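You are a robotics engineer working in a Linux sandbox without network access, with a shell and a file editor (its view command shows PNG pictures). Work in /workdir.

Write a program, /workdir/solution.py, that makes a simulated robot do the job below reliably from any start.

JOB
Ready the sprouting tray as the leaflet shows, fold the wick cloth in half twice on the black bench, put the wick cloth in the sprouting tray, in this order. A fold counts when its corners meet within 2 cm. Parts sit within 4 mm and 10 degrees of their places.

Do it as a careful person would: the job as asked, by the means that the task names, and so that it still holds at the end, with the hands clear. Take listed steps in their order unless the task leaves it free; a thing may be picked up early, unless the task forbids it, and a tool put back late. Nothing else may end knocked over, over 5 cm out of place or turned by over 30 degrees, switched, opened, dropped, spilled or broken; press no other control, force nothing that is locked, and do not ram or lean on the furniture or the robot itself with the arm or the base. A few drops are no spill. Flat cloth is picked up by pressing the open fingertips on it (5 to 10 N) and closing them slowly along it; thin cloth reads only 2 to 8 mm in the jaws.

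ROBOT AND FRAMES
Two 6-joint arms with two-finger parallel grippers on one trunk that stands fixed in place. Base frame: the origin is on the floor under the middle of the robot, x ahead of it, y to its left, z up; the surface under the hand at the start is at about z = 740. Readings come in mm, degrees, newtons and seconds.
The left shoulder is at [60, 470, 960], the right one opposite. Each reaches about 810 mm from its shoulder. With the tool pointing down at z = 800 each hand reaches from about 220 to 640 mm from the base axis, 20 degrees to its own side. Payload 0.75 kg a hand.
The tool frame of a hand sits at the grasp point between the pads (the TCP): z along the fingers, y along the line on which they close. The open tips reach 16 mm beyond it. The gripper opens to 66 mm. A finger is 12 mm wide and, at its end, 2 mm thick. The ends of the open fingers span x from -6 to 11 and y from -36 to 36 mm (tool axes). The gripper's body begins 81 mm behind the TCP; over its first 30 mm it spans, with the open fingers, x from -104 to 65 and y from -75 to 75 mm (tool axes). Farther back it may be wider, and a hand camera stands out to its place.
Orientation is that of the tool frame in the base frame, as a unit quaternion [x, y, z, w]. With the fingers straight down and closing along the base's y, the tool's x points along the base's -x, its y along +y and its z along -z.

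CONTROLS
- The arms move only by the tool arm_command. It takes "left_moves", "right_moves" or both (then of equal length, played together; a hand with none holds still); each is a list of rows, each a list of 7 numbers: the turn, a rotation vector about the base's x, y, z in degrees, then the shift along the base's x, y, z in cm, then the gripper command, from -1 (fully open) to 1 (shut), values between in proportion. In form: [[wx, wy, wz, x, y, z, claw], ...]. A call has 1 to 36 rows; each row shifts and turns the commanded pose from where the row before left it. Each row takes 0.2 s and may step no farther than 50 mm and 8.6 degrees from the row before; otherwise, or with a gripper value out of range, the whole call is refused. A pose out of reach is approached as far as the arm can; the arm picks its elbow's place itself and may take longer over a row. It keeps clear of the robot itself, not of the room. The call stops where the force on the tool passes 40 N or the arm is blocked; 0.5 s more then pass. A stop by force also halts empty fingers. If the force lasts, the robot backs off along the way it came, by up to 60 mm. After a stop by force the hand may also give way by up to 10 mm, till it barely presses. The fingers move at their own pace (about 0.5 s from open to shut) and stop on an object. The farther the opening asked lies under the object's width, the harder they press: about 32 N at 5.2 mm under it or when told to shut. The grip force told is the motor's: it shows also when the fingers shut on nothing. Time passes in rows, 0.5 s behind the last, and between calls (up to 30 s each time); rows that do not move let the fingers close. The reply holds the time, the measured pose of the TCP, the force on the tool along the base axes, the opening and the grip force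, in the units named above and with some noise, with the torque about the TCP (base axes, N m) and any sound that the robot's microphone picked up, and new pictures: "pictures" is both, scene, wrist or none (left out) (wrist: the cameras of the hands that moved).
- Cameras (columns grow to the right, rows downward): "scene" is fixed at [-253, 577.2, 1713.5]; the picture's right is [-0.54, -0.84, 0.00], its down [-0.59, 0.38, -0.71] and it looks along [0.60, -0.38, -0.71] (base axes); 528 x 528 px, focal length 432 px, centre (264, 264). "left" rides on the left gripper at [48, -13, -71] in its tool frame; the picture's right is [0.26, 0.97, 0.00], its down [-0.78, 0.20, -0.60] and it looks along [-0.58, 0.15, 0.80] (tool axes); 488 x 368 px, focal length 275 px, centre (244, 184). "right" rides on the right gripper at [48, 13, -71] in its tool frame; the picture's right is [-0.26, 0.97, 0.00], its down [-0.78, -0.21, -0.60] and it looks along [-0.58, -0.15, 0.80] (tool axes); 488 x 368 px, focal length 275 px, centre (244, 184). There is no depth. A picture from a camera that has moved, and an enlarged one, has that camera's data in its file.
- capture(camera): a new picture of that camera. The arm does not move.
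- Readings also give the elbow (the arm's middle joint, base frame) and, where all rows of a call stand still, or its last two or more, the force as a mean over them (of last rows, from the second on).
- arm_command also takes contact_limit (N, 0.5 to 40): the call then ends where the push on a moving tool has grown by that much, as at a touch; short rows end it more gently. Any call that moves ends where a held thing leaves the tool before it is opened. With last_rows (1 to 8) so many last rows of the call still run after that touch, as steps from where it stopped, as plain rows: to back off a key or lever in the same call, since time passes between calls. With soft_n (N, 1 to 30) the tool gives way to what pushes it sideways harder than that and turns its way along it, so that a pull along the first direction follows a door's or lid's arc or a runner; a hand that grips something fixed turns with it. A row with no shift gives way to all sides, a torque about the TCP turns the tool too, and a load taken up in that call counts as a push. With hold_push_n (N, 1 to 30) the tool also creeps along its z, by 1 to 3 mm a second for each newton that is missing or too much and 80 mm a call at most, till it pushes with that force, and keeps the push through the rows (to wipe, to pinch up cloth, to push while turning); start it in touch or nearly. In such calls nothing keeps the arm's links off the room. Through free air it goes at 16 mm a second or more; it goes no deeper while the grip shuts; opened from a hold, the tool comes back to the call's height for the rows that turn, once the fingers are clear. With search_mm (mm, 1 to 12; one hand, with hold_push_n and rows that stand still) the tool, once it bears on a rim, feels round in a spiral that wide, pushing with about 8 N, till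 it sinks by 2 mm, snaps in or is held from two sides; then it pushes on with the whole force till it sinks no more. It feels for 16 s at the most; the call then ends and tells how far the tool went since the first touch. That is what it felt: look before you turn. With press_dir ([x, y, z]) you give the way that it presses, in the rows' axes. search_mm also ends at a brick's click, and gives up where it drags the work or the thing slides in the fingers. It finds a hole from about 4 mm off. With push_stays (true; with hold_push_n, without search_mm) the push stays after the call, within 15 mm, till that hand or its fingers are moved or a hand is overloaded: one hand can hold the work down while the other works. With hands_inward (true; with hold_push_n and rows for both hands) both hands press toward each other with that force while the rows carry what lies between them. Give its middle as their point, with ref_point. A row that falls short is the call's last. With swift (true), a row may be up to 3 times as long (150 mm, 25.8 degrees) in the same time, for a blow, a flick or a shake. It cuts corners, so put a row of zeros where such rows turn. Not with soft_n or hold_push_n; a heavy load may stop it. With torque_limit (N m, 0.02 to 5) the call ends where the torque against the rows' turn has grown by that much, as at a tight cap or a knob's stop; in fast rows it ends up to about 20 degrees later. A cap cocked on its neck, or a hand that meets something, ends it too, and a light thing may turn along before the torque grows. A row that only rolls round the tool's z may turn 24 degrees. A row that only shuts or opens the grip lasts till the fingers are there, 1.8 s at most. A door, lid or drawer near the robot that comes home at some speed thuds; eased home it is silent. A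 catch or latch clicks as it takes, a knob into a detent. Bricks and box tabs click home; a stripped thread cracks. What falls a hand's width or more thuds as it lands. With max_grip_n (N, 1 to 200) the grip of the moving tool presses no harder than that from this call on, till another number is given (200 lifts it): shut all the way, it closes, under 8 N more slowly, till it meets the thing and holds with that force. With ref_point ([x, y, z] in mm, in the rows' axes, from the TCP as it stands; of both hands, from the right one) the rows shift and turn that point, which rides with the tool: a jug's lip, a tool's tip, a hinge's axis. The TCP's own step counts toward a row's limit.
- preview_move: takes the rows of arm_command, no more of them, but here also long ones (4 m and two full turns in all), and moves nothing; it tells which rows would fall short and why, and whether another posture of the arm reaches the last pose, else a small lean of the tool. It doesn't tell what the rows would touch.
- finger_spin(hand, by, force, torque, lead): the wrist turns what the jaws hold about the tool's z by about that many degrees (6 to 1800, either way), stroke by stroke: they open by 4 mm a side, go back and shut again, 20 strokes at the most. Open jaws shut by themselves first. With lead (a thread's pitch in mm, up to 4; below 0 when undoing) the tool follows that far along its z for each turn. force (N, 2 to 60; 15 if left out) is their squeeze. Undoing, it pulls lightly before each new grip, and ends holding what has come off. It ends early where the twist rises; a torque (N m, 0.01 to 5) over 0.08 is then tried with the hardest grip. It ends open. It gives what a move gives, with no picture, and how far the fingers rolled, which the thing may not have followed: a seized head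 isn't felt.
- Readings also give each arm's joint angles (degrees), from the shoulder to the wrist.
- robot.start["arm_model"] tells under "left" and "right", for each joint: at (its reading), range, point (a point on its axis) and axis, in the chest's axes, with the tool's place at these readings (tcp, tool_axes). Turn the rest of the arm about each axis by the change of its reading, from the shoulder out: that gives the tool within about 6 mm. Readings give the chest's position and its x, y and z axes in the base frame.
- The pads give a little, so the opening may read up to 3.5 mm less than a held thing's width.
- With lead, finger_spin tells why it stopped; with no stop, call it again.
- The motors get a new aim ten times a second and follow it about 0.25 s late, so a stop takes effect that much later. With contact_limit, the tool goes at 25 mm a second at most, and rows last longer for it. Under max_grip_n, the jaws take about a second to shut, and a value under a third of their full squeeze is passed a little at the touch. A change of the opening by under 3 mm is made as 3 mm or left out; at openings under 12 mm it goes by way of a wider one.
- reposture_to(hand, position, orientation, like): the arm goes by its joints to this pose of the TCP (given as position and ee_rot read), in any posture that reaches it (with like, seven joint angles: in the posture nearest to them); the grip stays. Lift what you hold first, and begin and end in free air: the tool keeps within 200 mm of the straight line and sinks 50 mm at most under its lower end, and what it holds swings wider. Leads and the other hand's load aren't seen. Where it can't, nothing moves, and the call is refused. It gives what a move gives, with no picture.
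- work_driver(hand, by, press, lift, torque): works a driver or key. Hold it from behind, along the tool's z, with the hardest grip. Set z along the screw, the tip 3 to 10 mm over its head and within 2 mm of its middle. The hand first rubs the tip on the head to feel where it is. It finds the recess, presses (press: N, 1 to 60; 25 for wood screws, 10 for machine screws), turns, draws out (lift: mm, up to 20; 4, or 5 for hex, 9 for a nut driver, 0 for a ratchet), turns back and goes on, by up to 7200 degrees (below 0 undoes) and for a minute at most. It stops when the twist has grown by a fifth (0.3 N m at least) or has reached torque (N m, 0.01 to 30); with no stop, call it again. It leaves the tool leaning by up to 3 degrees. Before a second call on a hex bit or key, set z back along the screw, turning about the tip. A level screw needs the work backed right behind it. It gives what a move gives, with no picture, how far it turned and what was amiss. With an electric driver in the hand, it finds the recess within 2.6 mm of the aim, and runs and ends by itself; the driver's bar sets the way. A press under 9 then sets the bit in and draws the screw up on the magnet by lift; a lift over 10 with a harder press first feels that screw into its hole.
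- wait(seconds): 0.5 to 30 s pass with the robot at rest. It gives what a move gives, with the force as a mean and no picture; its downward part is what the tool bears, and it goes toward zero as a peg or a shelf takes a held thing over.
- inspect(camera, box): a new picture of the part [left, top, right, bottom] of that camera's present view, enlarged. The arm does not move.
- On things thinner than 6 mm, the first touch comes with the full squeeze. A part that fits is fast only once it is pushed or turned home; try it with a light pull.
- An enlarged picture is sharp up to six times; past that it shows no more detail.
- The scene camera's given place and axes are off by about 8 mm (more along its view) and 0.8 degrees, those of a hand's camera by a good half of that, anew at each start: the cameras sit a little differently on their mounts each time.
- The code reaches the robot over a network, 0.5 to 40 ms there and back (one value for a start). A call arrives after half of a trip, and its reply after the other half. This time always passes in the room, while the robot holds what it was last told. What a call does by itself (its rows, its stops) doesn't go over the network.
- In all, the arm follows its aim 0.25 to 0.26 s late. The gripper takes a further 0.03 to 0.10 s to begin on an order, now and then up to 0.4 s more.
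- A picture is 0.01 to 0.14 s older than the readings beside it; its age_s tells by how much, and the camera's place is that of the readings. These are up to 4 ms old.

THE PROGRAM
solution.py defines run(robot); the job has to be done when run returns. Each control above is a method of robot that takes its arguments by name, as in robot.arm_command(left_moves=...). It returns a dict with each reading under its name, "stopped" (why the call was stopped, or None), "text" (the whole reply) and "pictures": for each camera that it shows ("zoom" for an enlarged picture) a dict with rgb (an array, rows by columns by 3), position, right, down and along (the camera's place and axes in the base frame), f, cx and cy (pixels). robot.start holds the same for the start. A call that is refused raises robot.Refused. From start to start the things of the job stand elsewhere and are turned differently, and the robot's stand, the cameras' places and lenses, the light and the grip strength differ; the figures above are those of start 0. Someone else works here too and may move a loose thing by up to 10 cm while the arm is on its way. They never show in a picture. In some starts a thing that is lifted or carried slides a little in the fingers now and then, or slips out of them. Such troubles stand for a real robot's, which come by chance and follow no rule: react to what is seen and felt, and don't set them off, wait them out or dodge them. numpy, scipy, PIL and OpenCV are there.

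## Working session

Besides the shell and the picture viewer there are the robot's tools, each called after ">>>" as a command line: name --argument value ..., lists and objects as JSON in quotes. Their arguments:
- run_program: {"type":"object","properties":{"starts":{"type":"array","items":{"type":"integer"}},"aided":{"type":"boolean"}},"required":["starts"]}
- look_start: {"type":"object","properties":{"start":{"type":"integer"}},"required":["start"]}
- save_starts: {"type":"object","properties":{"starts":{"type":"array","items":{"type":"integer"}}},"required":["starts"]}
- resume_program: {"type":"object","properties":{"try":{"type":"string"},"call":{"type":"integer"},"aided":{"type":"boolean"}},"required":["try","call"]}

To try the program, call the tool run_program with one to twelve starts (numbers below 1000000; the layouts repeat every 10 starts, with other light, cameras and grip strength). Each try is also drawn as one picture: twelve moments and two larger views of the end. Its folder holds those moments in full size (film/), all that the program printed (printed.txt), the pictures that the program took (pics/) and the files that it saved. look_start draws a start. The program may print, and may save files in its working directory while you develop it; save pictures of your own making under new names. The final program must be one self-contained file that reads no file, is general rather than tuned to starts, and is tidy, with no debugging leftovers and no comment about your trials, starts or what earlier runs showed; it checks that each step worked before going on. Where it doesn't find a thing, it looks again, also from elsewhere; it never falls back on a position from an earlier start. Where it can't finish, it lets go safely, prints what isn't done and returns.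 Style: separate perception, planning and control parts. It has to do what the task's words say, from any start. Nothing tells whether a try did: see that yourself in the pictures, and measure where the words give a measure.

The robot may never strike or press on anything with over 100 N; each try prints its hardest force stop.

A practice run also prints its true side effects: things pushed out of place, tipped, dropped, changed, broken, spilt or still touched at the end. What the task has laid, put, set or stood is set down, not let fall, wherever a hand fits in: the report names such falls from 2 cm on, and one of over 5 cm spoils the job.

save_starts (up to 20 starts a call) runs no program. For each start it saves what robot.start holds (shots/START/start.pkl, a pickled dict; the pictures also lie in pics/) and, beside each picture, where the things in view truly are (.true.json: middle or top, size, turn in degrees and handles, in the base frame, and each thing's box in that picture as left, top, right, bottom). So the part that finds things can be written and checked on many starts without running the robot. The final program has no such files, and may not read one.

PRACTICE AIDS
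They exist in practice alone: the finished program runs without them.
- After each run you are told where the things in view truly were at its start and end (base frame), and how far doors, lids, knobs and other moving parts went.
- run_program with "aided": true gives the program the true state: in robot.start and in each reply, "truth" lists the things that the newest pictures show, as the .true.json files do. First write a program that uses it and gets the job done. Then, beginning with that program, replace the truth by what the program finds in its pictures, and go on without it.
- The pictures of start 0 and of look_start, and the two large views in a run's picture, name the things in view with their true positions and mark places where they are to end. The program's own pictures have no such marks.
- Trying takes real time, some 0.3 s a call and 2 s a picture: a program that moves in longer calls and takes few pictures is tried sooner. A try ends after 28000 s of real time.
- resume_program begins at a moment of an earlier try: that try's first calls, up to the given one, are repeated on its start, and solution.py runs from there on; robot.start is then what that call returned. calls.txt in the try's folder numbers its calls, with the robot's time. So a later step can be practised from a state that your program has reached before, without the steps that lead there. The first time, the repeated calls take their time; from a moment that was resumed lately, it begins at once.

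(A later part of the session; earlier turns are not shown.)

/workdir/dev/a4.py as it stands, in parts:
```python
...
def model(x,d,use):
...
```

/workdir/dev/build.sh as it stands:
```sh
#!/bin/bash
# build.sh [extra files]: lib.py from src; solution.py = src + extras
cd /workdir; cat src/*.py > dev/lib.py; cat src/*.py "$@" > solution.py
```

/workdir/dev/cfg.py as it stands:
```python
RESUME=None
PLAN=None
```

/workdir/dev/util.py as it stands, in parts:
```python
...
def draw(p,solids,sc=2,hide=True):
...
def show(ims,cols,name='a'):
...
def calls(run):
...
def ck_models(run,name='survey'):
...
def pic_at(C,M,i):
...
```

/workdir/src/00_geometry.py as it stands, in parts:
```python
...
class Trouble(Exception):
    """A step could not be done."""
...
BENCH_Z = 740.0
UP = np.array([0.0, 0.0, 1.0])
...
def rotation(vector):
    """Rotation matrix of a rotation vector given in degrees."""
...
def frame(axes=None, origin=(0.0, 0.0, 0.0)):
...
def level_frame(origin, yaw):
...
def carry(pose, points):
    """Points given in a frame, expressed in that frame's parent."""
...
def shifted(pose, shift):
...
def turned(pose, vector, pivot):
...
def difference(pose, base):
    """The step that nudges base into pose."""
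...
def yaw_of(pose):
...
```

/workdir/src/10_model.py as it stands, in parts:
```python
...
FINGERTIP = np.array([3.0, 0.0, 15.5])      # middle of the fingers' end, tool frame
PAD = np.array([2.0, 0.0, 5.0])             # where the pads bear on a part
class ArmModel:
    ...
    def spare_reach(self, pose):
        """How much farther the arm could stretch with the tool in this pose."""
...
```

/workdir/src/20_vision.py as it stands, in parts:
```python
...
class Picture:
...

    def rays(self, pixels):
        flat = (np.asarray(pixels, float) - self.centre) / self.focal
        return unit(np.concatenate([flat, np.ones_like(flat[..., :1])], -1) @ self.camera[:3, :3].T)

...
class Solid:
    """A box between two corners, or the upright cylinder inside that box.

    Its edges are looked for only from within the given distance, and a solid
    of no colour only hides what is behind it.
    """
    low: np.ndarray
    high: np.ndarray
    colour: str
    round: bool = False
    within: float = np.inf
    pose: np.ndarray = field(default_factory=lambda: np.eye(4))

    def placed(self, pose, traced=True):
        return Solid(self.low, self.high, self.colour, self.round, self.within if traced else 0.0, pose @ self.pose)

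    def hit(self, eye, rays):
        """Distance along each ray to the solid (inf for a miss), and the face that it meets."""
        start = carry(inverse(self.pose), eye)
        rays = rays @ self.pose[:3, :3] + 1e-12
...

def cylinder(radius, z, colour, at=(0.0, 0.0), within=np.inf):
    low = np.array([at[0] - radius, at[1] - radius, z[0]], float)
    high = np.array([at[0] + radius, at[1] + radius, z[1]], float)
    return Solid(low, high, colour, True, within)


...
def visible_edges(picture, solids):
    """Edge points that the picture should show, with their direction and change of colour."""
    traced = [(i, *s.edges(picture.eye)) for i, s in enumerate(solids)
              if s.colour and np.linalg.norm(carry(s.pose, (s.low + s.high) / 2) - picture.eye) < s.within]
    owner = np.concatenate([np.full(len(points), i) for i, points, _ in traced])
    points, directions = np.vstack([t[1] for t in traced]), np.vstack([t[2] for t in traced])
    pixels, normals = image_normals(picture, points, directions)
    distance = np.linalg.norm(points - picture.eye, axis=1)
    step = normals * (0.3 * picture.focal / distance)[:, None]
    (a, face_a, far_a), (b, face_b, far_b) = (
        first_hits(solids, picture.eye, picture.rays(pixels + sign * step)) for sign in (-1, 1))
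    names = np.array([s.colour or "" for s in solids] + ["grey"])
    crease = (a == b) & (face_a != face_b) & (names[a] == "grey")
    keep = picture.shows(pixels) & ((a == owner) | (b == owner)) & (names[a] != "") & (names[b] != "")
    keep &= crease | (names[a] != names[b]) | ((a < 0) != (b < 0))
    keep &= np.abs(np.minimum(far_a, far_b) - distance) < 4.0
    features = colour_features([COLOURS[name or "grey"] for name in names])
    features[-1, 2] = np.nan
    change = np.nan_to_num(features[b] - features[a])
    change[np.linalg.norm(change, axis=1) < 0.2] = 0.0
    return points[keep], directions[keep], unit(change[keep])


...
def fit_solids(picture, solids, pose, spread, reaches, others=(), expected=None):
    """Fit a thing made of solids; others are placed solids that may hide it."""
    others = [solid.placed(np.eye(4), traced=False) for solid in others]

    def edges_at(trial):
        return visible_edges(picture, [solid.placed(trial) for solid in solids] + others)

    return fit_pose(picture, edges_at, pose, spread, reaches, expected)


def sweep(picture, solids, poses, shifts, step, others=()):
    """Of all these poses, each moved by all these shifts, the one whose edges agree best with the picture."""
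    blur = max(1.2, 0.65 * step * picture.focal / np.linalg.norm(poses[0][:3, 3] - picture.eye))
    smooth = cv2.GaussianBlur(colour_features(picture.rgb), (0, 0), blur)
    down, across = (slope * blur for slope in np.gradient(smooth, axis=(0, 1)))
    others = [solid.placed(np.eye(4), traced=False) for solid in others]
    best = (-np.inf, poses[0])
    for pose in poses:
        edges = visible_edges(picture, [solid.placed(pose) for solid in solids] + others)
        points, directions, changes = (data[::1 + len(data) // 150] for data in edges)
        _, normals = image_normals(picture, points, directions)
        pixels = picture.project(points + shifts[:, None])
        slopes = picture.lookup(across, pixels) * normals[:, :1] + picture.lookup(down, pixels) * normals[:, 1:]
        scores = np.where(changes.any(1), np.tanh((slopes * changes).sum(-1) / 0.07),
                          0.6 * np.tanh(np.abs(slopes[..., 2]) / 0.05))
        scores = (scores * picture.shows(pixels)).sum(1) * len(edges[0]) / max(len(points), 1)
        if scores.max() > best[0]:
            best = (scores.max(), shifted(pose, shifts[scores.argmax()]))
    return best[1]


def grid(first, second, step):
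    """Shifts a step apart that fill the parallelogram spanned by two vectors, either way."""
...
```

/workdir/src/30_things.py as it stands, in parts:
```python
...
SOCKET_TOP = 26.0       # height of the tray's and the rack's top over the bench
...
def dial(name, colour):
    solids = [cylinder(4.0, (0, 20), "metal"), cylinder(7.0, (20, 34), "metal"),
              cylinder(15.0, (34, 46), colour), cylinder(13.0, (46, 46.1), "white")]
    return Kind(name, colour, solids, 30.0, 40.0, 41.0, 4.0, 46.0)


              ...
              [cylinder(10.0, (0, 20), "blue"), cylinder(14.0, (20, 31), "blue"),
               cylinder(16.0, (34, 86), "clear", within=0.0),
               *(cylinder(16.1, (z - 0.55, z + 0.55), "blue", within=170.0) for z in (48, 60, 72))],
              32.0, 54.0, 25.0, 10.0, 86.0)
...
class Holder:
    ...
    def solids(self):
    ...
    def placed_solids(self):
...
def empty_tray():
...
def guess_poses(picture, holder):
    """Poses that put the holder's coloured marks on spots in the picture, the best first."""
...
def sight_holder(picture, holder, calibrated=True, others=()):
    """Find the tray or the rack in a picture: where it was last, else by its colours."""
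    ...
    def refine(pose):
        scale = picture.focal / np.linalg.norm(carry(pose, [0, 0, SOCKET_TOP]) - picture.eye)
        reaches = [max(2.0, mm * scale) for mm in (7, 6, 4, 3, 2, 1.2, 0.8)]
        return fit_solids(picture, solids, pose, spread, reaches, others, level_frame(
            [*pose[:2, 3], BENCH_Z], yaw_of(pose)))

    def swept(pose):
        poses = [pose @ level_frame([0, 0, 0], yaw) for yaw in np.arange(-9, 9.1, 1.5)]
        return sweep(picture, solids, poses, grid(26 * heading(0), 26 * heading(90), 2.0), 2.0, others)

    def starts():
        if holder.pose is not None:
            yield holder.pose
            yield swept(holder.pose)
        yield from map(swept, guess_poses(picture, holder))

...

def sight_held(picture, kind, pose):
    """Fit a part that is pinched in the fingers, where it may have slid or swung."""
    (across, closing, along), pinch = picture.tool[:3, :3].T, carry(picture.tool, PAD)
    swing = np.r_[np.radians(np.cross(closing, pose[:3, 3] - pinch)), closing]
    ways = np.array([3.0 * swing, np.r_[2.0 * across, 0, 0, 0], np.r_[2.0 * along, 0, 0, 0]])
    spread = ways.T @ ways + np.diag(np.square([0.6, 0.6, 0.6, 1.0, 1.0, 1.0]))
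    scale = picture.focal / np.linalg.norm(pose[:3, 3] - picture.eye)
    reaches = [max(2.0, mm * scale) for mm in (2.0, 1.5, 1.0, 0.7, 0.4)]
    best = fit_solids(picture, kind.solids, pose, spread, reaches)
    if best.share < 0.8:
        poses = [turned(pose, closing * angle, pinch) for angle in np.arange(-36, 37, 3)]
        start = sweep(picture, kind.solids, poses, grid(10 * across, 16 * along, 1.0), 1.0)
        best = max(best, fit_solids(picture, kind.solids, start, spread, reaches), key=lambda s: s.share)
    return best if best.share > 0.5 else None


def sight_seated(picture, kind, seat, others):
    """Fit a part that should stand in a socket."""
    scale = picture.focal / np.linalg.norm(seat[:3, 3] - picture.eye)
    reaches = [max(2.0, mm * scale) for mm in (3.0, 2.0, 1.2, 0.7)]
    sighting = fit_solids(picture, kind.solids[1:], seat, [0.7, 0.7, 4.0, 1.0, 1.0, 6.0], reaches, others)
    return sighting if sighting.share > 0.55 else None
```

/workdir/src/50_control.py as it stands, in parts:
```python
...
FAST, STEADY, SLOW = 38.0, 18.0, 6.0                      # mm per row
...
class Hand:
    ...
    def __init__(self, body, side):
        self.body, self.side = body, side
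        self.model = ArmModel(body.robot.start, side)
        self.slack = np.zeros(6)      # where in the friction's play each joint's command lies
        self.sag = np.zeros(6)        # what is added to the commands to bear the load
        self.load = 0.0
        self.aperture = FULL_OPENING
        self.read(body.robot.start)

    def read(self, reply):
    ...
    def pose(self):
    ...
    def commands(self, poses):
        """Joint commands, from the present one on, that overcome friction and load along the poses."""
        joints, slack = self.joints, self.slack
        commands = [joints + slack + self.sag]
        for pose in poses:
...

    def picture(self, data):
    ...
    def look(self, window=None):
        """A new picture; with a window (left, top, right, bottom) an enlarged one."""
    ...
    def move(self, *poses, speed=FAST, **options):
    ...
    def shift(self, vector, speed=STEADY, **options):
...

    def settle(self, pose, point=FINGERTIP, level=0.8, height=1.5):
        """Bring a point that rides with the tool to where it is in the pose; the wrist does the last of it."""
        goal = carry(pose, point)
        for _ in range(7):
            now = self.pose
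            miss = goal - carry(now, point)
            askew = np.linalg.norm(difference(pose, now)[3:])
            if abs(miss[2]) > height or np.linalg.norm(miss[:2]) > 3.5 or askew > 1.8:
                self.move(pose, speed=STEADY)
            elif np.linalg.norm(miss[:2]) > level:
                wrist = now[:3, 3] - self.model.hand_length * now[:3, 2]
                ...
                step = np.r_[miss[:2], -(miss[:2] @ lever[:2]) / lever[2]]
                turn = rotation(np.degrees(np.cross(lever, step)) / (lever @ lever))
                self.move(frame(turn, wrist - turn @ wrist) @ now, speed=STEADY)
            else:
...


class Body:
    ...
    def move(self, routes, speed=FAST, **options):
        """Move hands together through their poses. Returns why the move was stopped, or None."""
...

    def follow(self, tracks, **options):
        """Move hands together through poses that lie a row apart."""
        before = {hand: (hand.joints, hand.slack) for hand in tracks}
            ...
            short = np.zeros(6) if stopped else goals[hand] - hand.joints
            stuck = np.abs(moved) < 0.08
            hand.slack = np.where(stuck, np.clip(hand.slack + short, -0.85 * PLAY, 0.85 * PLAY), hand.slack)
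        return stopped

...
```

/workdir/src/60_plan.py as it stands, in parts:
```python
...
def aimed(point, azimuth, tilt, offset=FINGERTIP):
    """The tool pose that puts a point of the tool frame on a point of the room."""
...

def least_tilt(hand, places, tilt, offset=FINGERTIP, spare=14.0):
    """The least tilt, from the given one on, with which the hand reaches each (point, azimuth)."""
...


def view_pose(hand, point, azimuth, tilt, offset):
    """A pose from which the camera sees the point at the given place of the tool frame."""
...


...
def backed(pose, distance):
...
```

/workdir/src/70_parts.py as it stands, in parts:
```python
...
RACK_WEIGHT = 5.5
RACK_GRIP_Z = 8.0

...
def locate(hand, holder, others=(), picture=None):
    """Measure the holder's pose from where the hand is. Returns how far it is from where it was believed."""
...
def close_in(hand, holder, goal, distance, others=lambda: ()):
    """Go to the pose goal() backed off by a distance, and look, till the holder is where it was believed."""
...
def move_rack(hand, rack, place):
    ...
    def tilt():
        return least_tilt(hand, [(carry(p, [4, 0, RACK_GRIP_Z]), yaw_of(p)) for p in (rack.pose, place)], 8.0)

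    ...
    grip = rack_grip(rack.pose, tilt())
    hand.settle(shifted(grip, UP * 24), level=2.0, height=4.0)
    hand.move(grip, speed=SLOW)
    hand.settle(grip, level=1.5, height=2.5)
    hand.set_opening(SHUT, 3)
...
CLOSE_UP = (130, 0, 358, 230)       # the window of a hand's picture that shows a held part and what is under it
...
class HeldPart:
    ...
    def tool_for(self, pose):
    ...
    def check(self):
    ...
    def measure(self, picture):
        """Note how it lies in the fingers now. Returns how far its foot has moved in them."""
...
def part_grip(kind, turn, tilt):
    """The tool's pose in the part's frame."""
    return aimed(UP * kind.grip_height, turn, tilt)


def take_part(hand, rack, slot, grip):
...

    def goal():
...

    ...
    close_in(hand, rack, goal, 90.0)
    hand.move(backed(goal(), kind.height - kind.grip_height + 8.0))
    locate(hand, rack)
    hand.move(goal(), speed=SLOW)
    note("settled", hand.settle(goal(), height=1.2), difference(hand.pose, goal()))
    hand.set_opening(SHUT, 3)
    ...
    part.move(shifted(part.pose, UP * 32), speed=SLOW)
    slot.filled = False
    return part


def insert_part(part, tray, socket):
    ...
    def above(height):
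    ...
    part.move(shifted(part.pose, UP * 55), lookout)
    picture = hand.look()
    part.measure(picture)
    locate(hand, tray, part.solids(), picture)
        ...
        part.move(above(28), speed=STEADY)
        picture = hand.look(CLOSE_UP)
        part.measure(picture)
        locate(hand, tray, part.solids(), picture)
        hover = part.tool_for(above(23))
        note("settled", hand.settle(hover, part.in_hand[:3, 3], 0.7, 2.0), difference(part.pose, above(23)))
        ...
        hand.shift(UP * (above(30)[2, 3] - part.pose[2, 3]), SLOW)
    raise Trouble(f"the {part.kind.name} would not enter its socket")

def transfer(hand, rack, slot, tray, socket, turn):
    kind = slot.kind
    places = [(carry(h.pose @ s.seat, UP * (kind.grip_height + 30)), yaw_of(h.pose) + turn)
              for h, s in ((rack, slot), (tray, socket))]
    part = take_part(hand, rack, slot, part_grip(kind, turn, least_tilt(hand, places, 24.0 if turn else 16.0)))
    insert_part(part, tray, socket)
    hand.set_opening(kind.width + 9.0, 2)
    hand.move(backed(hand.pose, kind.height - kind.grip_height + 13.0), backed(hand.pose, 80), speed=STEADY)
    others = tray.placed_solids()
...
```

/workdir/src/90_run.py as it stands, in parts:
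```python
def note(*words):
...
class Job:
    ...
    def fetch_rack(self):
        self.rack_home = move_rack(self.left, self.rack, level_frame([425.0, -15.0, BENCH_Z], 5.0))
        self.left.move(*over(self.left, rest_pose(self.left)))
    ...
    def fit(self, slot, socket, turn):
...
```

View /workdir/view/a.png

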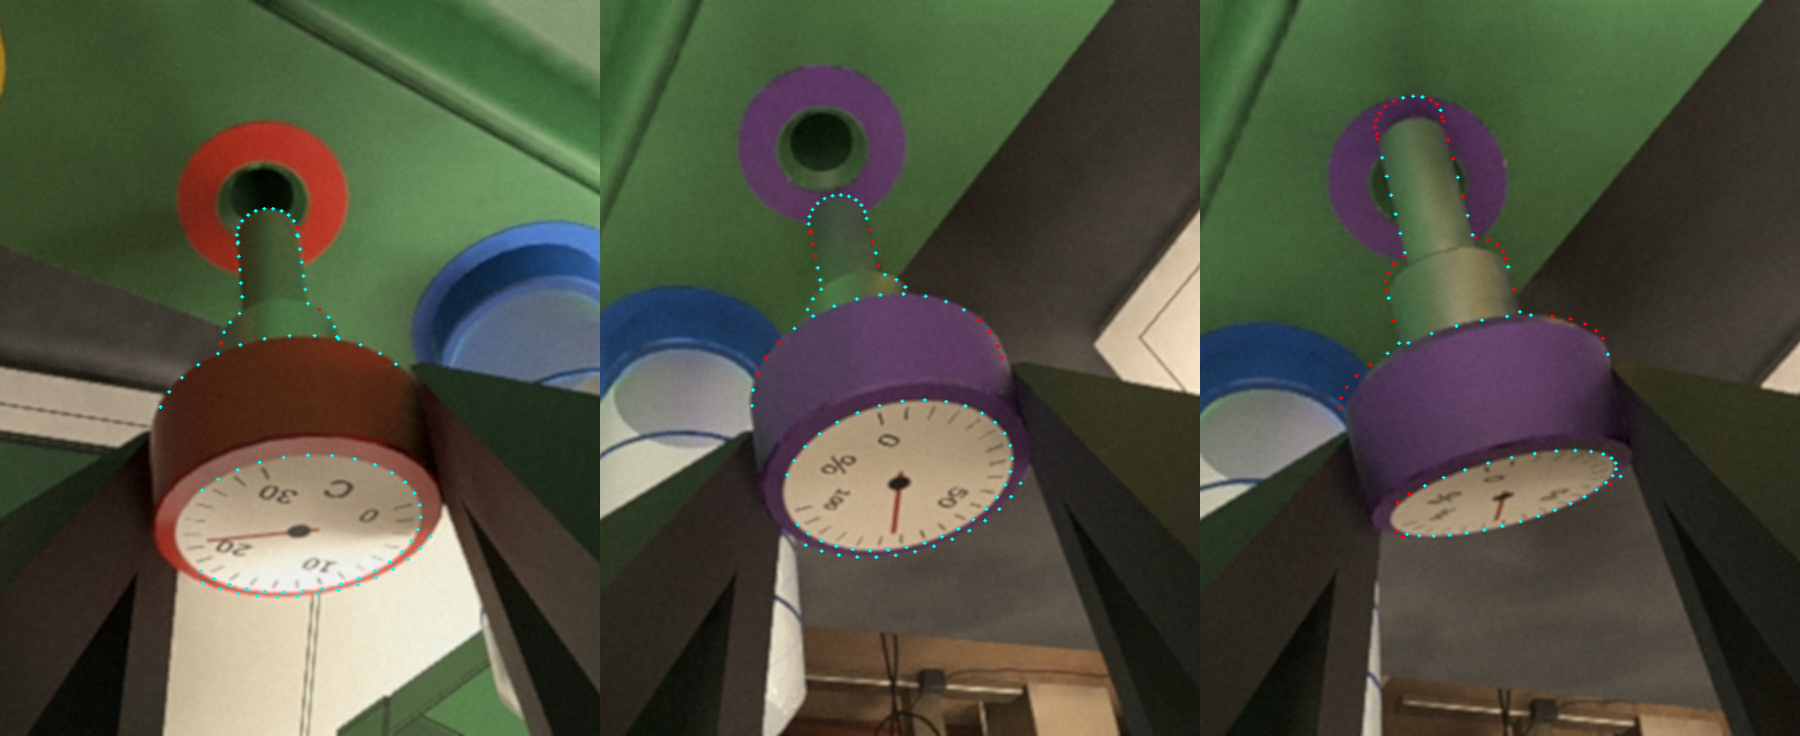

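```bash
cd /workdir && python3 - <<'E'
s=open('src/20_vision.py').read()
s=s.replace('''"""Of all these poses, each moved by all these shifts, the one whose edges agree best with the picture."""''','''"""Each pose, moved by the shift with which its edges agree best with the picture; the best of them first."""''')
s=s.replace("    best = (-np.inf, poses[0])\n","    trials = []\n")
s=s.replace('''        if scores.max() > best[0]:
            best = (scores.max(), shifted(pose, shifts[scores.argmax()]))
    return best[1]
''','''        trials.append((scores.max(), shifted(pose, shifts[scores.argmax()])))
    return [pose for _, pose in sorted(trials, key=lambda trial: -trial[0])]
''')
open('src/20_vision.py','w').write(s)
s=open('src/30_things.py').read()
s=s.replace('''cylinder(15.0, (34, 46), colour), cylinder(13.0, (46, 46.1), "white")]''','''cylinder(15.0, (33.8, 46.2), colour), cylinder(12.8, (46.7, 46.8), "white")]''')
s=s.replace("2.0), 2.0, others)","2.0), 2.0, others)[0]")
s=s.replace('''        start = sweep(picture, kind.solids, poses, grid(10 * across, 16 * along, 1.0), 1.0)
        best = max(best, fit_solids(picture, kind.solids, start, spread, reaches), key=lambda s: s.share)
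''','''        starts = sweep(picture, kind.solids, poses, grid(10 * across, 16 * along, 1.0), 1.0)[:5]
        fits = [fit_solids(picture, kind.solids, start, spread, reaches) for start in starts]
        best = max([best] + fits, key=lambda fit: fit.share)
''')
s=s.replace("(2.0, 1.5, 1.0, 0.7, 0.4)]","(2.0, 1.5, 1.0, 0.8, 0.6)]")
open('src/30_things.py','w').write(s)

s=open('src/50_control.py').read()
s=s.replace('''        self.load = 0.0
''','''        self.strain = np.zeros(6)     # how far the commands lie beyond something that the hand presses on
        self.load = 0.0
''')
s=s.replace("commands = [joints + slack + self.sag]","commands = [joints + slack + self.sag + self.strain]")
s=s.replace('''    def follow(self, tracks, **options):
        """Move hands together through poses that lie a row apart."""''','''    def follow(self, tracks, pressing=False, **options):
        """Move hands together through poses that lie a row apart, in free air or pressing on something."""''')
s=s.replace('''            stuck = np.abs(moved) < 0.08
''','''            hand.strain = short * pressing
            stuck = (np.abs(moved) < 0.08) & (not pressing)
''')
s=s.replace('''    def settle(self, pose, point=FINGERTIP, level=0.8, height=1.5):''','''    def settle(self, pose, point=FINGERTIP, level=1.8, height=2.5):''')
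s=s.replace('''        for _ in range(7):
            now = self.pose''','''        for attempt in range(6):
            now = self.pose''')
s=s.replace('''            if abs(miss[2]) > height or np.linalg.norm(miss[:2]) > 3.5 or askew > 1.8:
                self.move(pose, speed=STEADY)
            elif np.linalg.norm(miss[:2]) > level:''','''            lenience = 1.0 + 0.15 * attempt
            if abs(miss[2]) > height * lenience or np.linalg.norm(miss[:2]) > 4.0 or askew > 2.0 * lenience:
                self.move(pose, speed=STEADY)
            elif np.linalg.norm(miss[:2]) > level * lenience:''')
s=s.replace('''                turn = rotation(np.degrees(np.cross(lever, step)) / (lever @ lever))
                self.move(frame(turn, wrist - turn @ wrist) @ now, speed=STEADY)''','''                self.move(turned(now, np.degrees(np.cross(lever, step)) / (lever @ lever), wrist), speed=STEADY)''')
open('src/50_control.py','w').write(s)

s=open('src/60_plan.py').read()
a=s.index('def least_tilt'); b=s.index('def view_pose')
s=s[:a]+'''def easy_tilt(hand, places, least, most, offset=FINGERTIP):
    """The least tilt with which the hand reaches each (point, azimuth) with a well bent elbow."""
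    for tilt in np.arange(least, most + 0.1):
        spare = min(hand.model.spare_reach(aimed(point, azimuth, tilt, offset)) for point, azimuth in places)
        if spare > 60.0:
            break
    if spare < 5.0:
        raise Trouble(f"the {hand.side} hand cannot reach {np.round(places[0][0])}")
    return tilt


'''+s[b:]
open('src/60_plan.py','w').write(s)

s=open('src/70_parts.py').read()
s=s.replace("RACK_GRIP_Z = 8.0","RACK_GRIP_Z = 10.0")
s=s.replace("least_tilt(hand, [(carry(p, [4, 0, RACK_GRIP_Z]), yaw_of(p)) for p in (rack.pose, place)], 8.0)","easy_tilt(hand, [(carry(p, [4, 0, RACK_GRIP_Z]), yaw_of(p)) for p in (rack.pose, place)], 8.0, 19.0)")
s=s.replace("hand.settle(grip, level=1.5, height=2.5)","hand.settle(grip, level=2.5, height=3.0)")
s=s.replace("hand.settle(shifted(grip, UP * 24), level=2.0, height=4.0)","hand.settle(shifted(grip, UP * 24), level=3.0, height=5.0)")
s=s.replace("return aimed(UP * kind.grip_height, turn, tilt)","return aimed(UP * kind.grip_height, turn, tilt, PAD)")
s=s.replace('''    hand.move(backed(goal(), kind.height - kind.grip_height + 8.0))
    locate(hand, rack)
    hand.move(goal(), speed=SLOW)
    note("settled", hand.settle(goal(), height=1.2), difference(hand.pose, goal()))''','''    hand.move(backed(goal(), kind.height - kind.grip_height + 20.0))
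    locate(hand, rack)
    hand.move(goal(), speed=SLOW)
    note("settled", hand.settle(goal(), PAD), difference(hand.pose, goal()))''')
s=s.replace('''    slot.filled = False
    return part''','''    slot.filled = False
    part.measure(hand.look(CLOSE_UP))
    return part''')
a=s.index('        hover = part.tool_for'); b=s.index('    raise Trouble(f"the {part.kind.name} would not')
s=s[:a]+'''        hover = part.tool_for(above(24))
        note("settled", hand.settle(hover, part.in_hand[:3, 3], 0.8, 2.5), difference(part.pose, above(24)))
        for aim, reached in ((11, 15.5), (5, 15.5), (-2, 2.5), (-10, 2.5)):
            height = part.pose[2, 3] - above(0)[2, 3]
            if height > reached and (aim > 0 or height < 15.5):
                hand.shift(above(aim)[:3, 3] - part.pose[:3, 3], SLOW, pressing=True)
                note("  down", difference(part.pose, above(0)), hand.force)
        part.check()
        if part.pose[2, 3] < above(3.5)[2, 3]:
            hand.shift(np.zeros(3))
            return
        hand.shift(UP * (above(28)[2, 3] - part.pose[2, 3]), SLOW)
'''+s[b:]
s=s.replace("least_tilt(hand, places, 24.0 if turn else 16.0)","easy_tilt(hand, places, 24.0 if turn else 16.0, 32.0, PAD)")
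s=s.replace("kind.height - kind.grip_height + 13.0","kind.height - kind.grip_height + 22.0")
s=s.replace("UP * (kind.grip_height + 30)","UP * (kind.grip_height + 15)")
open('src/70_parts.py','w').write(s)
s=open('src/90_run.py').read()
s=s.replace("[425.0, -15.0, BENCH_Z], 5.0","[400.0, -38.0, BENCH_Z], 0.0")
open('src/90_run.py','w').write(s)
E
dev/build.sh dev/debug.py dev/cfg.py; cd dev; python3 a7.py; cat > a11.py <<'E'
from util import *
C=calls('011_start2'); M,saved=ck_models('011_start2')
ims=[]
tray=empty_tray(); tray.pose=saved['tray']['pose']
for i,k in((58,4),(88,0),(105,1)):
    p=pic_at(C,M,i); others=tray.placed_solids(); tray.sockets[k].filled=True
    s=sight_holder(p,tray); tray.pose=s.pose; kind=tray.sockets[k].kind
    seat=tray.pose@tray.sockets[k].seat
    scale = p.focal / np.linalg.norm(seat[:3, 3] - p.eye)
    reaches = [max(2.0, mm * scale) for mm in (3.0, 2.0, 1.2, 0.7)]
    f = fit_solids(p, kind.solids[1:], seat, [0.7, 0.7, 4.0, 1.0, 1.0, 6.0], reaches, others)
    print(s.share,s.matched,f.share,f.matched,difference(f.pose,seat))
    ims.append(draw(p,tray.placed_solids(),2)[:500,100:800])
show(ims,3)
E
python3 a11.py
```

```text
49 (array([ 1.5 , -0.13, -4.07,  0.08,  3.08, -0.02]), 75, 0.87, array([0.21, 0.14, 0.53])) 0.88
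51 (array([ 1.53, -0.11, -5.16,  0.2 ,  2.56, -0.06]), 78, 0.93, array([0.16, 0.09, 0.36])) 0.77
74 (array([10.47, -1.02, -6.62,  1.24, 13.45, -0.53]), 68, 0.71, array([0.24, 0.12, 0.39])) 0.82
76 (array([10.74, -0.95, -6.58,  1.15, 13.8 , -0.5 ]), 74, 0.76, array([0.14, 0.09, 0.23])) 0.82
97 (array([ 0.21,  0.34,  1.09, -0.87,  0.09,  0.39]), 75, 0.86, array([0.22, 0.13, 0.21])) 0.03
99 (array([ 0.23,  0.43,  1.36, -1.  ,  0.24,  0.45]), 85, 0.97, array([0.14, 0.08, 0.12])) 0.03
121 None 0.73
123 None 0.75
135 None 0.82
151 (array([ 0.04,  0.04, -2.35, -0.17, -0.56,  0.19]), 51, 0.94, array([0.41, 0.2 , 0.82])) 0.03
153 (array([ 0.18,  0.28, -3.51, -0.22, -1.55,  0.11]), 42, 0.81, array([0.2 , 0.13, 0.42])) 0.04
0.8007968127490039 201 0.4470588235294118 38 [ 0.2  -0.06  0.21 -0.02 -0.14  0.01]
0.9192546583850931 296 0.8 52 [-0.12 -0.03  0.15  0.1  -0.12 -0.03]
0.9065040650406504 223 0.9315068493150684 68 [ 0.03 -0.05 -0.05  0.11 -0.32 -0.02]
```

View /workdir/view/a.png

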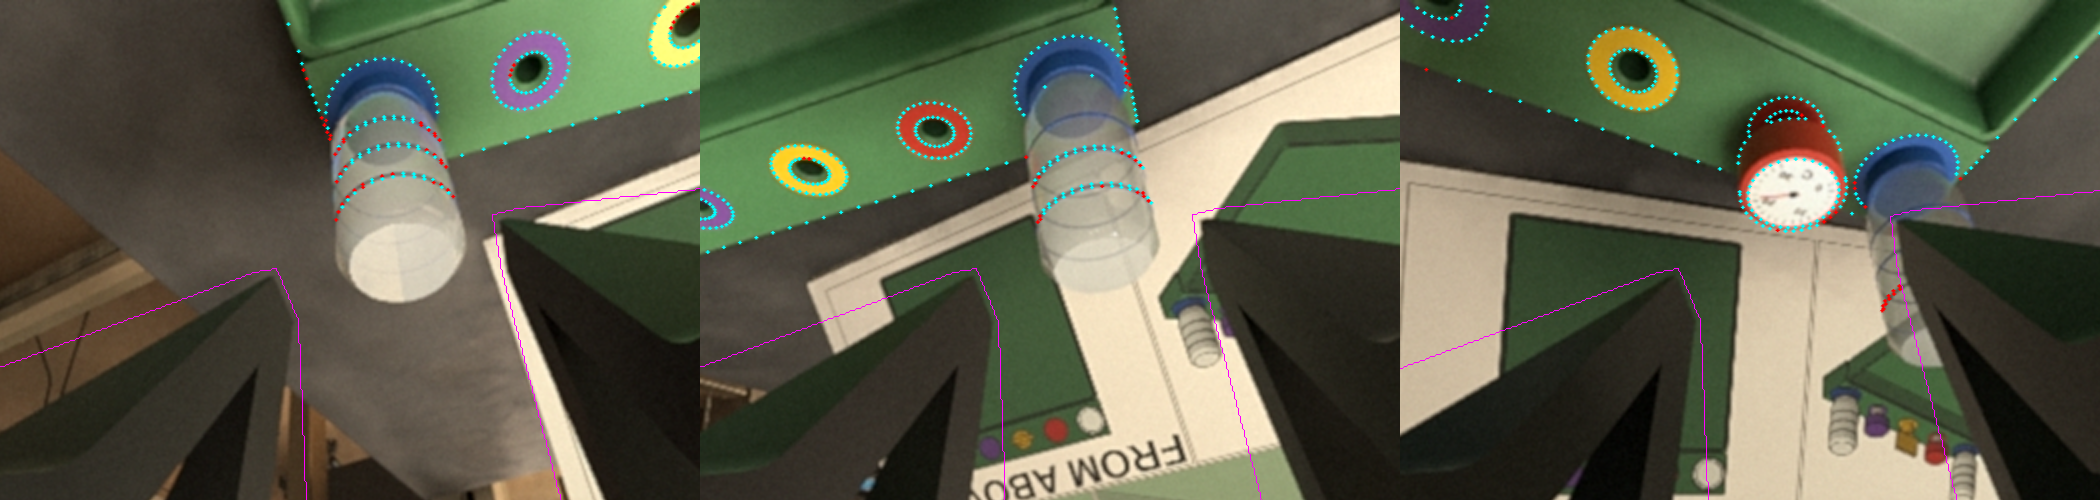

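```bash
cd /workdir && python3 - <<'E'
s=open('src/20_vision.py').read()
s=s.replace('''    Its edges are looked for only from within the given distance, and a solid
    of no colour only hides what is behind it.
''','''    Its edges are looked for only in pictures with at least the given scale, in
    pixels per mm. A solid of no colour only hides what is behind it.
''')
s=s.replace('    within: float = np.inf\n','    scale: float = 0.0\n')
s=s.replace('self.within if traced else 0.0','self.scale if traced else np.inf')
s=s.replace('within=np.inf):','scale=0.0):').replace('True, within)','True, scale)')
s=s.replace('''np.linalg.norm(carry(s.pose, (s.low + s.high) / 2) - picture.eye) < s.within]''','''picture.scale_at(carry(s.pose, (s.low + s.high) / 2)) > s.scale]''')
s=s.replace('''    def rays(self, pixels):''','''    def scale_at(self, point):
        """Pixels per mm."""
        return self.focal / np.linalg.norm(point - self.eye)

    def rays(self, pixels):''')
s=s.replace("0.65 * step * picture.focal / np.linalg.norm(poses[0][:3, 3] - picture.eye))","0.65 * step * picture.scale_at(poses[0][:3, 3]))")
s=s.replace('''    """Fit a thing made of solids; others are placed solids that may hide it."""
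''','''    """Fit a thing made of solids, with reaches in mm; others are placed solids that may hide it."""
    reaches = np.maximum(2.0, np.multiply(reaches, picture.scale_at(pose[:3, 3])))
''')
open('src/20_vision.py','w').write(s)
s=open('src/30_things.py').read()
s=s.replace('within=0.0','scale=np.inf').replace('within=170.0','scale=2.2')
s=s.replace('''        scale = picture.focal / np.linalg.norm(carry(pose, [0, 0, SOCKET_TOP]) - picture.eye)
        reaches = [max(2.0, mm * scale) for mm in (7, 6, 4, 3, 2, 1.2, 0.8)]
        return fit_solids(picture, solids, pose, spread, reaches, others, level_frame(
            [*pose[:2, 3], BENCH_Z], yaw_of(pose)))
''','''        level = level_frame([*pose[:2, 3], BENCH_Z], yaw_of(pose))
        return fit_solids(picture, solids, pose, spread, (7, 6, 4, 3, 2, 1.3, 0.9), others, level)
''')
a=s.index('    swing = np.r_'); b=s.index('    best = fit_solids(picture, kind.solids, pose')
s=s[:a]+'''    ways = np.array([np.r_[np.radians(np.cross(turn, pose[:3, 3] - pinch)), turn]
                     for turn in (2.0 * across, 3.0 * closing, 2.0 * along)]
                    + [np.r_[slide, 0, 0, 0] for slide in (2.0 * across, 0.8 * closing, 2.0 * along)])
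    spread, reaches = ways.T @ ways, (2.0, 1.5, 1.0, 0.8, 0.6)
'''+s[b:]
s=s.replace('''    scale = picture.focal / np.linalg.norm(seat[:3, 3] - picture.eye)
    reaches = [max(2.0, mm * scale) for mm in (3.0, 2.0, 1.2, 0.7)]
    sighting = fit_solids(picture, kind.solids[1:], seat, [0.7, 0.7, 4.0, 1.0, 1.0, 6.0], reaches, others)''','''    sighting = fit_solids(picture, kind.solids[1:], seat, [0.7, 0.7, 4.0, 1.0, 1.0, 6.0], (3, 2, 1.2, 0.8), others)''')
open('src/30_things.py','w').write(s)
s=open('src/70_parts.py').read()
s=s.replace('''    picture = hand.look()
    locate(hand, tray, picture=picture)''','''    picture = hand.look(CLOSE_UP)
    locate(hand, tray, picture=picture)''')
open('src/70_parts.py','w').write(s)
E
dev/build.sh dev/debug.py dev/cfg.py; cd dev; python3 a7.py
```

```text
49 (array([ 1.54, -0.16, -3.88,  0.09,  3.22,  0.01]), 75, 0.87, array([0.21, 0.15, 0.53])) 1.12
51 (array([ 1.52, -0.12, -5.12,  0.19,  2.57, -0.1 ]), 78, 0.93, array([0.16, 0.09, 0.36])) 1.17
74 (array([10.45, -1.17, -5.81,  1.29, 13.89, -0.76]), 71, 0.72, array([0.24, 0.13, 0.39])) 1.16
76 (array([10.75, -1.  , -6.58,  1.12, 13.81, -0.71]), 75, 0.77, array([0.14, 0.09, 0.22])) 1.23
97 (array([ 0.22,  0.37,  1.05, -0.86,  0.08,  0.53]), 76, 0.87, array([0.22, 0.13, 0.21])) 0.05
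99 (array([ 0.24,  0.44,  1.34, -0.96,  0.24,  0.6 ]), 85, 0.97, array([0.14, 0.08, 0.12])) 0.04
121 (array([ 1.29, -3.31,  8.4 ,  3.82, -0.69, -1.51]), 76, 0.84, array([0.21, 0.26, 0.23])) 1.0
123 (array([ 1.21, -3.67,  8.77,  4.15, -0.54, -1.62]), 77, 0.85, array([0.14, 0.2 , 0.14])) 0.88
135 None 1.06
151 (array([-0.03,  0.04, -2.07, -0.2 , -0.4 ,  0.44]), 51, 0.94, array([0.4 , 0.21, 0.8 ])) 0.03
153 (array([ 0.16,  0.3 , -3.45, -0.31, -1.51,  0.07]), 43, 0.83, array([0.2 , 0.12, 0.42])) 0.04
```

>>> run_program --starts '[3]' --aided true

```text
start 3: the program ran to its end; ended at 116 s after 74 calls; force stops 0; side effects: none; picture: runs/013_start3/film.png
truly, at the start (base frame, mm): sprouting tray middle [488.0, -394.0, 753.0], turned -87.0 degrees; drip feeder middle [664.0, 218.0, 789.0], turned -105.0 degrees; dial thermometer middle [479.0, 269.0, 769.0], turned -105.0 degrees; name stake middle [571.0, 244.0, 774.0], turned -105.0 degrees; moisture meter middle [525.0, 256.0, 769.0], turned -105.0 degrees; drip feeder middle [618.0, 231.0, 789.0], turned -105.0 degrees; wick cloth middle [486.0, -56.0, 740.0], its own corners [[325.0, 97.0, 741.0], [333.0, -206.0, 741.0], [637.0, -203.0, 741.0], [629.0, 99.0, 741.0]], 100% lying open; black bench top [615.0, -95.0, 740.0], turned -90.0 degrees; sprouting tray top [466.0, -395.0, 744.0], turned -87.0 degrees
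truly, at the end (base frame, mm): sprouting tray middle [488.0, -394.0, 753.0], turned -87.0 degrees; drip feeder middle [490.0, -43.0, 790.0], turned -91.0 degrees; dial thermometer middle [298.0, -40.0, 770.0], turned -91.0 degrees; name stake middle [394.0, -42.0, 775.0], turned -91.0 degrees; moisture meter middle [346.0, -41.0, 770.0], turned -91.0 degrees; drip feeder middle [602.0, -480.0, 789.0], turned -87.0 degrees; wick cloth middle [485.0, -56.0, 740.0], its own corners [[325.0, 97.0, 741.0], [333.0, -205.0, 741.0], [637.0, -203.0, 741.0], [629.0, 99.0, 741.0]], 100% lying open; black bench top [615.0, -95.0, 740.0], turned -90.0 degrees; sprouting tray top [466.0, -395.0, 744.0], turned -87.0 degrees; socket block middle [394.0, -42.0, 754.0], turned -91.0 degrees
2, in <lambda>
    ("feeder1", lambda: self.fit(3, 4, 0.0)), ("feeder2", lambda: self.fit(4, 0, 0.0)),
                                                                  ~~~~~~~~^^^^^^^^^^^
  File "solution.py", line 1244, in fit
    transfer(self.right, self.rack, self.rack.sockets[slot], self.tray, self.tray.sockets[socket], turn)
    ~~~~~~~~^^^^^^^^^^^^^^^^^^^^^^^^^^^^^^^^^^^^^^^^^^^^^^^^^^^^^^^^^^^^^^^^^^^^^^^^^^^^^^^^^^^^^^^^^^^^
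  File "solution.py", line 1208, in transfer
    part = take_part(hand, rack, slot, part_grip(kind, turn, easy_tilt(hand, places, 24.0 if turn else 16.0, 32.0, PAD)))
  File "solution.py", line 1157, in take_part
    close_in(hand, rack, goal, 90.0)
    ~~~~~~~~^^^^^^^^^^^^^^^^^^^^^^^^
  File "solution.py", line 1056, in close_in
    raise Trouble(f"the {holder.name} could not be kept in view")
<run_path>.Trouble: the socket block could not be kept in view
```

```bash
cd /workdir; cat runs/013_start3/notes.txt | grep -v "== done" | cut -c1-130; cat runs/013_start3/printed.txt | head
```

```text
[0 0s] == survey
[19 22s] calibrated left 6 [-0.  -0.3  0.2 -0.8 -0.4  1.5  0.3 -0.2] 1.82 [573.5 247.4 740. ] [0.79, 0.88, 0.92, 0.88, 0.84, 0.88]
[19 22s] calibrated right 6 [-0.  -0.2  0.4  1.1 -1.2  3.6  0.1 -0.1] 3.28 [ 599.6 -384.3  740. ] [0.74, 0.87, 0.85, 0.88, 0.9, 0.
[19 22s] == fetch
[22 26s]   locate socket block [ 0.4  0.7 -0.8 -0.1 -0.3  0. ] 146 0.92
[24 28s]   locate socket block [-0.6  0.  -0.2  0.2 -0.1 -0.1] 166 0.76
[26 33s] rack gripped 47.60 [-0.6  0.9 -0.1 -0.2  0.   0.3]
[27 35s] rack lifted [-0.2  1.1 -5.7  0.6  0.5  0. ] [  0.9  -0.1 -10.3]
[28 39s] rack carried [ 7.4  0.7  7.2  1.2 -2.7 -0.9] [-7.9 14.9 -1.7]
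[29 41s] rack low [ 1.   0.4  2.9 -0.1  0.1  0.4] [-0.7  1.6 -1.6]
[30 42s] rack down [ 0.1  1.3 -0.  -0.3  0.3  0.2] [-0.3  3.6  6.3]
[33 46s]   locate socket block [ 0.2  1.8 -0.2  0.  -0.4  0.3] 174 0.91
[36 53s] == feeder1
[38 59s]   locate socket block [ 0.8  0.9 -0.9 -0.  -0.2 -0.1] 55 1.00
[40 61s]   locate socket block [ 0.1 -0.  -0.4  0.1  0.1 -0. ] 49 1.00
[41 65s] settled True [-0.7 -0.2 -2.5  0.2 -0.1  0.1]
[42 67s] drip feeder gripped 30.40 [ 0.4 -0.3 -2.5  0.2 -0.3  0.2]
[44 69s]   held [ 0.1 -0.4  2.5 -0.3 -0.9  0. ] 72 0.90
[46 73s]   held [-0.1  0.   0.4  0.  -0.3 -0. ] 80 1.00
[46 73s]   locate sprouting tray [ 0.5  0.5  0.  -0.1  0.2 -0. ] 135 0.79
[48 76s]   held [-0.1 -0.  -0.   0.   0.1  0. ] 68 0.85
[48 76s]   locate sprouting tray [ 0.3 -0.2  0.2  0.2 -0.  -0.1] 95 0.75
[52 80s] settled True [-0.3  1.2  0.5  0.4  0.2 -0.2]
[53 82s]   down [-0.8 -0.2  9.6  0.4  0.4  0. ] [ 0.6 -0.3  2.6]
[54 83s]   down [-0.5 -0.3  2.   0.4  0.2 -0.1] [-4.3  1.4  8.7]
[58 87s]   locate sprouting tray [-0.5 -0.4 -0.2 -0.2 -0.1 -0.1] 157 0.74
[58 87s] seated (array([-0.5, -0. ,  0.9, -0. , -0. ,  0. ]), 79, 1.0)
[58 87s] == feeder2
[60 91s]   locate socket block failed
[64 100s]   locate socket block failed
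[68 105s]   locate socket block failed
[72 113s]   locate socket block failed
2, in <lambda>
    ("feeder1", lambda: self.fit(3, 4, 0.0)), ("feeder2", lambda: self.fit(4, 0, 0.0)),
                                                                  ~~~~~~~~^^^^^^^^^^^
  File "solution.py", line 1244, in fit
    transfer(self.right, self.rack, self.rack.sockets[slot], self.tray, self.tray.sockets[socket], turn)
    ~~~~~~~~^^^^^^^^^^^^^^^^^^^^^^^^^^^^^^^^^^^^^^^^^^^^^^^^^^^^^^^^^^^^^^^^^^^^^^^^^^^^^^^^^^^^^^^^^^^^
  File "solution.py", line 1208, in transfer
    part = take_part(hand, rack, slot, part_grip(kind, turn, easy_tilt(hand, places, 24.0 if turn else 16.0, 32.0, PAD)))
  File "solution.py", line 1157, in take_part
    close_in(hand, rack, goal, 90.0)
```

```bash
cd /workdir && python3 - <<'E'
s=open('src/30_things.py').read()
old=s[s.index('    def starts():'):s.index('def sight_held')]
new='''    sightings = []
    if holder.pose is not None:
        sightings.append(refine(holder.pose))
        if sightings[0].share > 0.7 and sightings[0].matched > 25:
            return sightings[0]
    for pose in [holder.pose] * len(sightings) + guess_poses(picture, holder):
        sightings.append(refine(swept(pose)))
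        if sightings[-1].share > 0.75 and sightings[-1].matched > 60:
            break
    return max((s for s in sightings if s.share > 0.55 and s.matched > 40), key=lambda s: s.matched, default=None)


'''
s=s.replace(old,new)
open('src/30_things.py','w').write(s)
s=open('src/70_parts.py').read()
s=s.replace('''    close_in(hand, rack, goal, 90.0)
    hand.move(backed(goal(), kind.height - kind.grip_height + 20.0))
    locate(hand, rack)
''','''    close_in(hand, rack, lambda: shifted(goal(), rack.pose[:3, 0] * -0.4 * max(slot.at[0], 0.0)), 90.0)
    hand.move(backed(goal(), kind.height - kind.grip_height + 20.0))
    locate(hand, rack, picture=hand.look(CLOSE_UP))
''')
open('src/70_parts.py','w').write(s)
E
cat > dev/cfg.py <<'E'
RESUME=('013_start3','feeder1')
PLAN=['feeder2','red','purple','stake','return']
E
dev/build.sh dev/debug.py dev/cfg.py; sed -n 56,62p runs/013_start3/calls.txt | cut -c1-150
```

```text
56 84.6 s arm_command
57 86.6 s arm_command
58 86.6 s inspect
59 91.3 s arm_command
60 91.4 s capture
61 94.5 s arm_command
62 94.5 s capture
```

>>> resume_program --try "013_start3" --call 58 --aided true

```text
start 3: the program ran to its end; ended at 234 s after 111 calls; force stops 0; side effects: none; picture: runs/014_start3/film.png
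truly, at the start (base frame, mm): sprouting tray middle [488.0, -394.0, 753.0], turned -87.0 degrees; drip feeder middle [664.0, 218.0, 789.0], turned -105.0 degrees; dial thermometer middle [479.0, 269.0, 769.0], turned -105.0 degrees; name stake middle [571.0, 244.0, 774.0], turned -105.0 degrees; moisture meter middle [525.0, 256.0, 769.0], turned -105.0 degrees; drip feeder middle [618.0, 231.0, 789.0], turned -105.0 degrees; wick cloth middle [486.0, -56.0, 740.0], its own corners [[325.0, 97.0, 741.0], [333.0, -206.0, 741.0], [637.0, -203.0, 741.0], [629.0, 99.0, 741.0]], 100% lying open; black bench top [615.0, -95.0, 740.0], turned -90.0 degrees; sprouting tray top [466.0, -395.0, 744.0], turned -87.0 degrees
truly, at the end (base frame, mm): sprouting tray middle [486.0, -394.0, 753.0], turned -87.0 degrees; drip feeder middle [591.0, -296.0, 789.0], turned -86.0 degrees; dial thermometer middle [593.0, -342.0, 769.0], turned -86.0 degrees; name stake middle [596.0, -388.0, 774.0], turned -87.0 degrees; moisture meter middle [598.0, -434.0, 769.0], turned -88.0 degrees; drip feeder middle [601.0, -479.0, 789.0], turned -87.0 degrees; wick cloth middle [484.0, -57.0, 740.0], its own corners [[322.0, 93.0, 741.0], [333.0, -206.0, 741.0], [637.0, -202.0, 741.0], [626.0, 100.0, 741.0]], 100% lying open; black bench top [615.0, -95.0, 740.0], turned -90.0 degrees; sprouting tray top [465.0, -395.0, 744.0], turned -87.0 degrees; socket block middle [570.0, 246.0, 753.0], turned -105.0 degrees
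```

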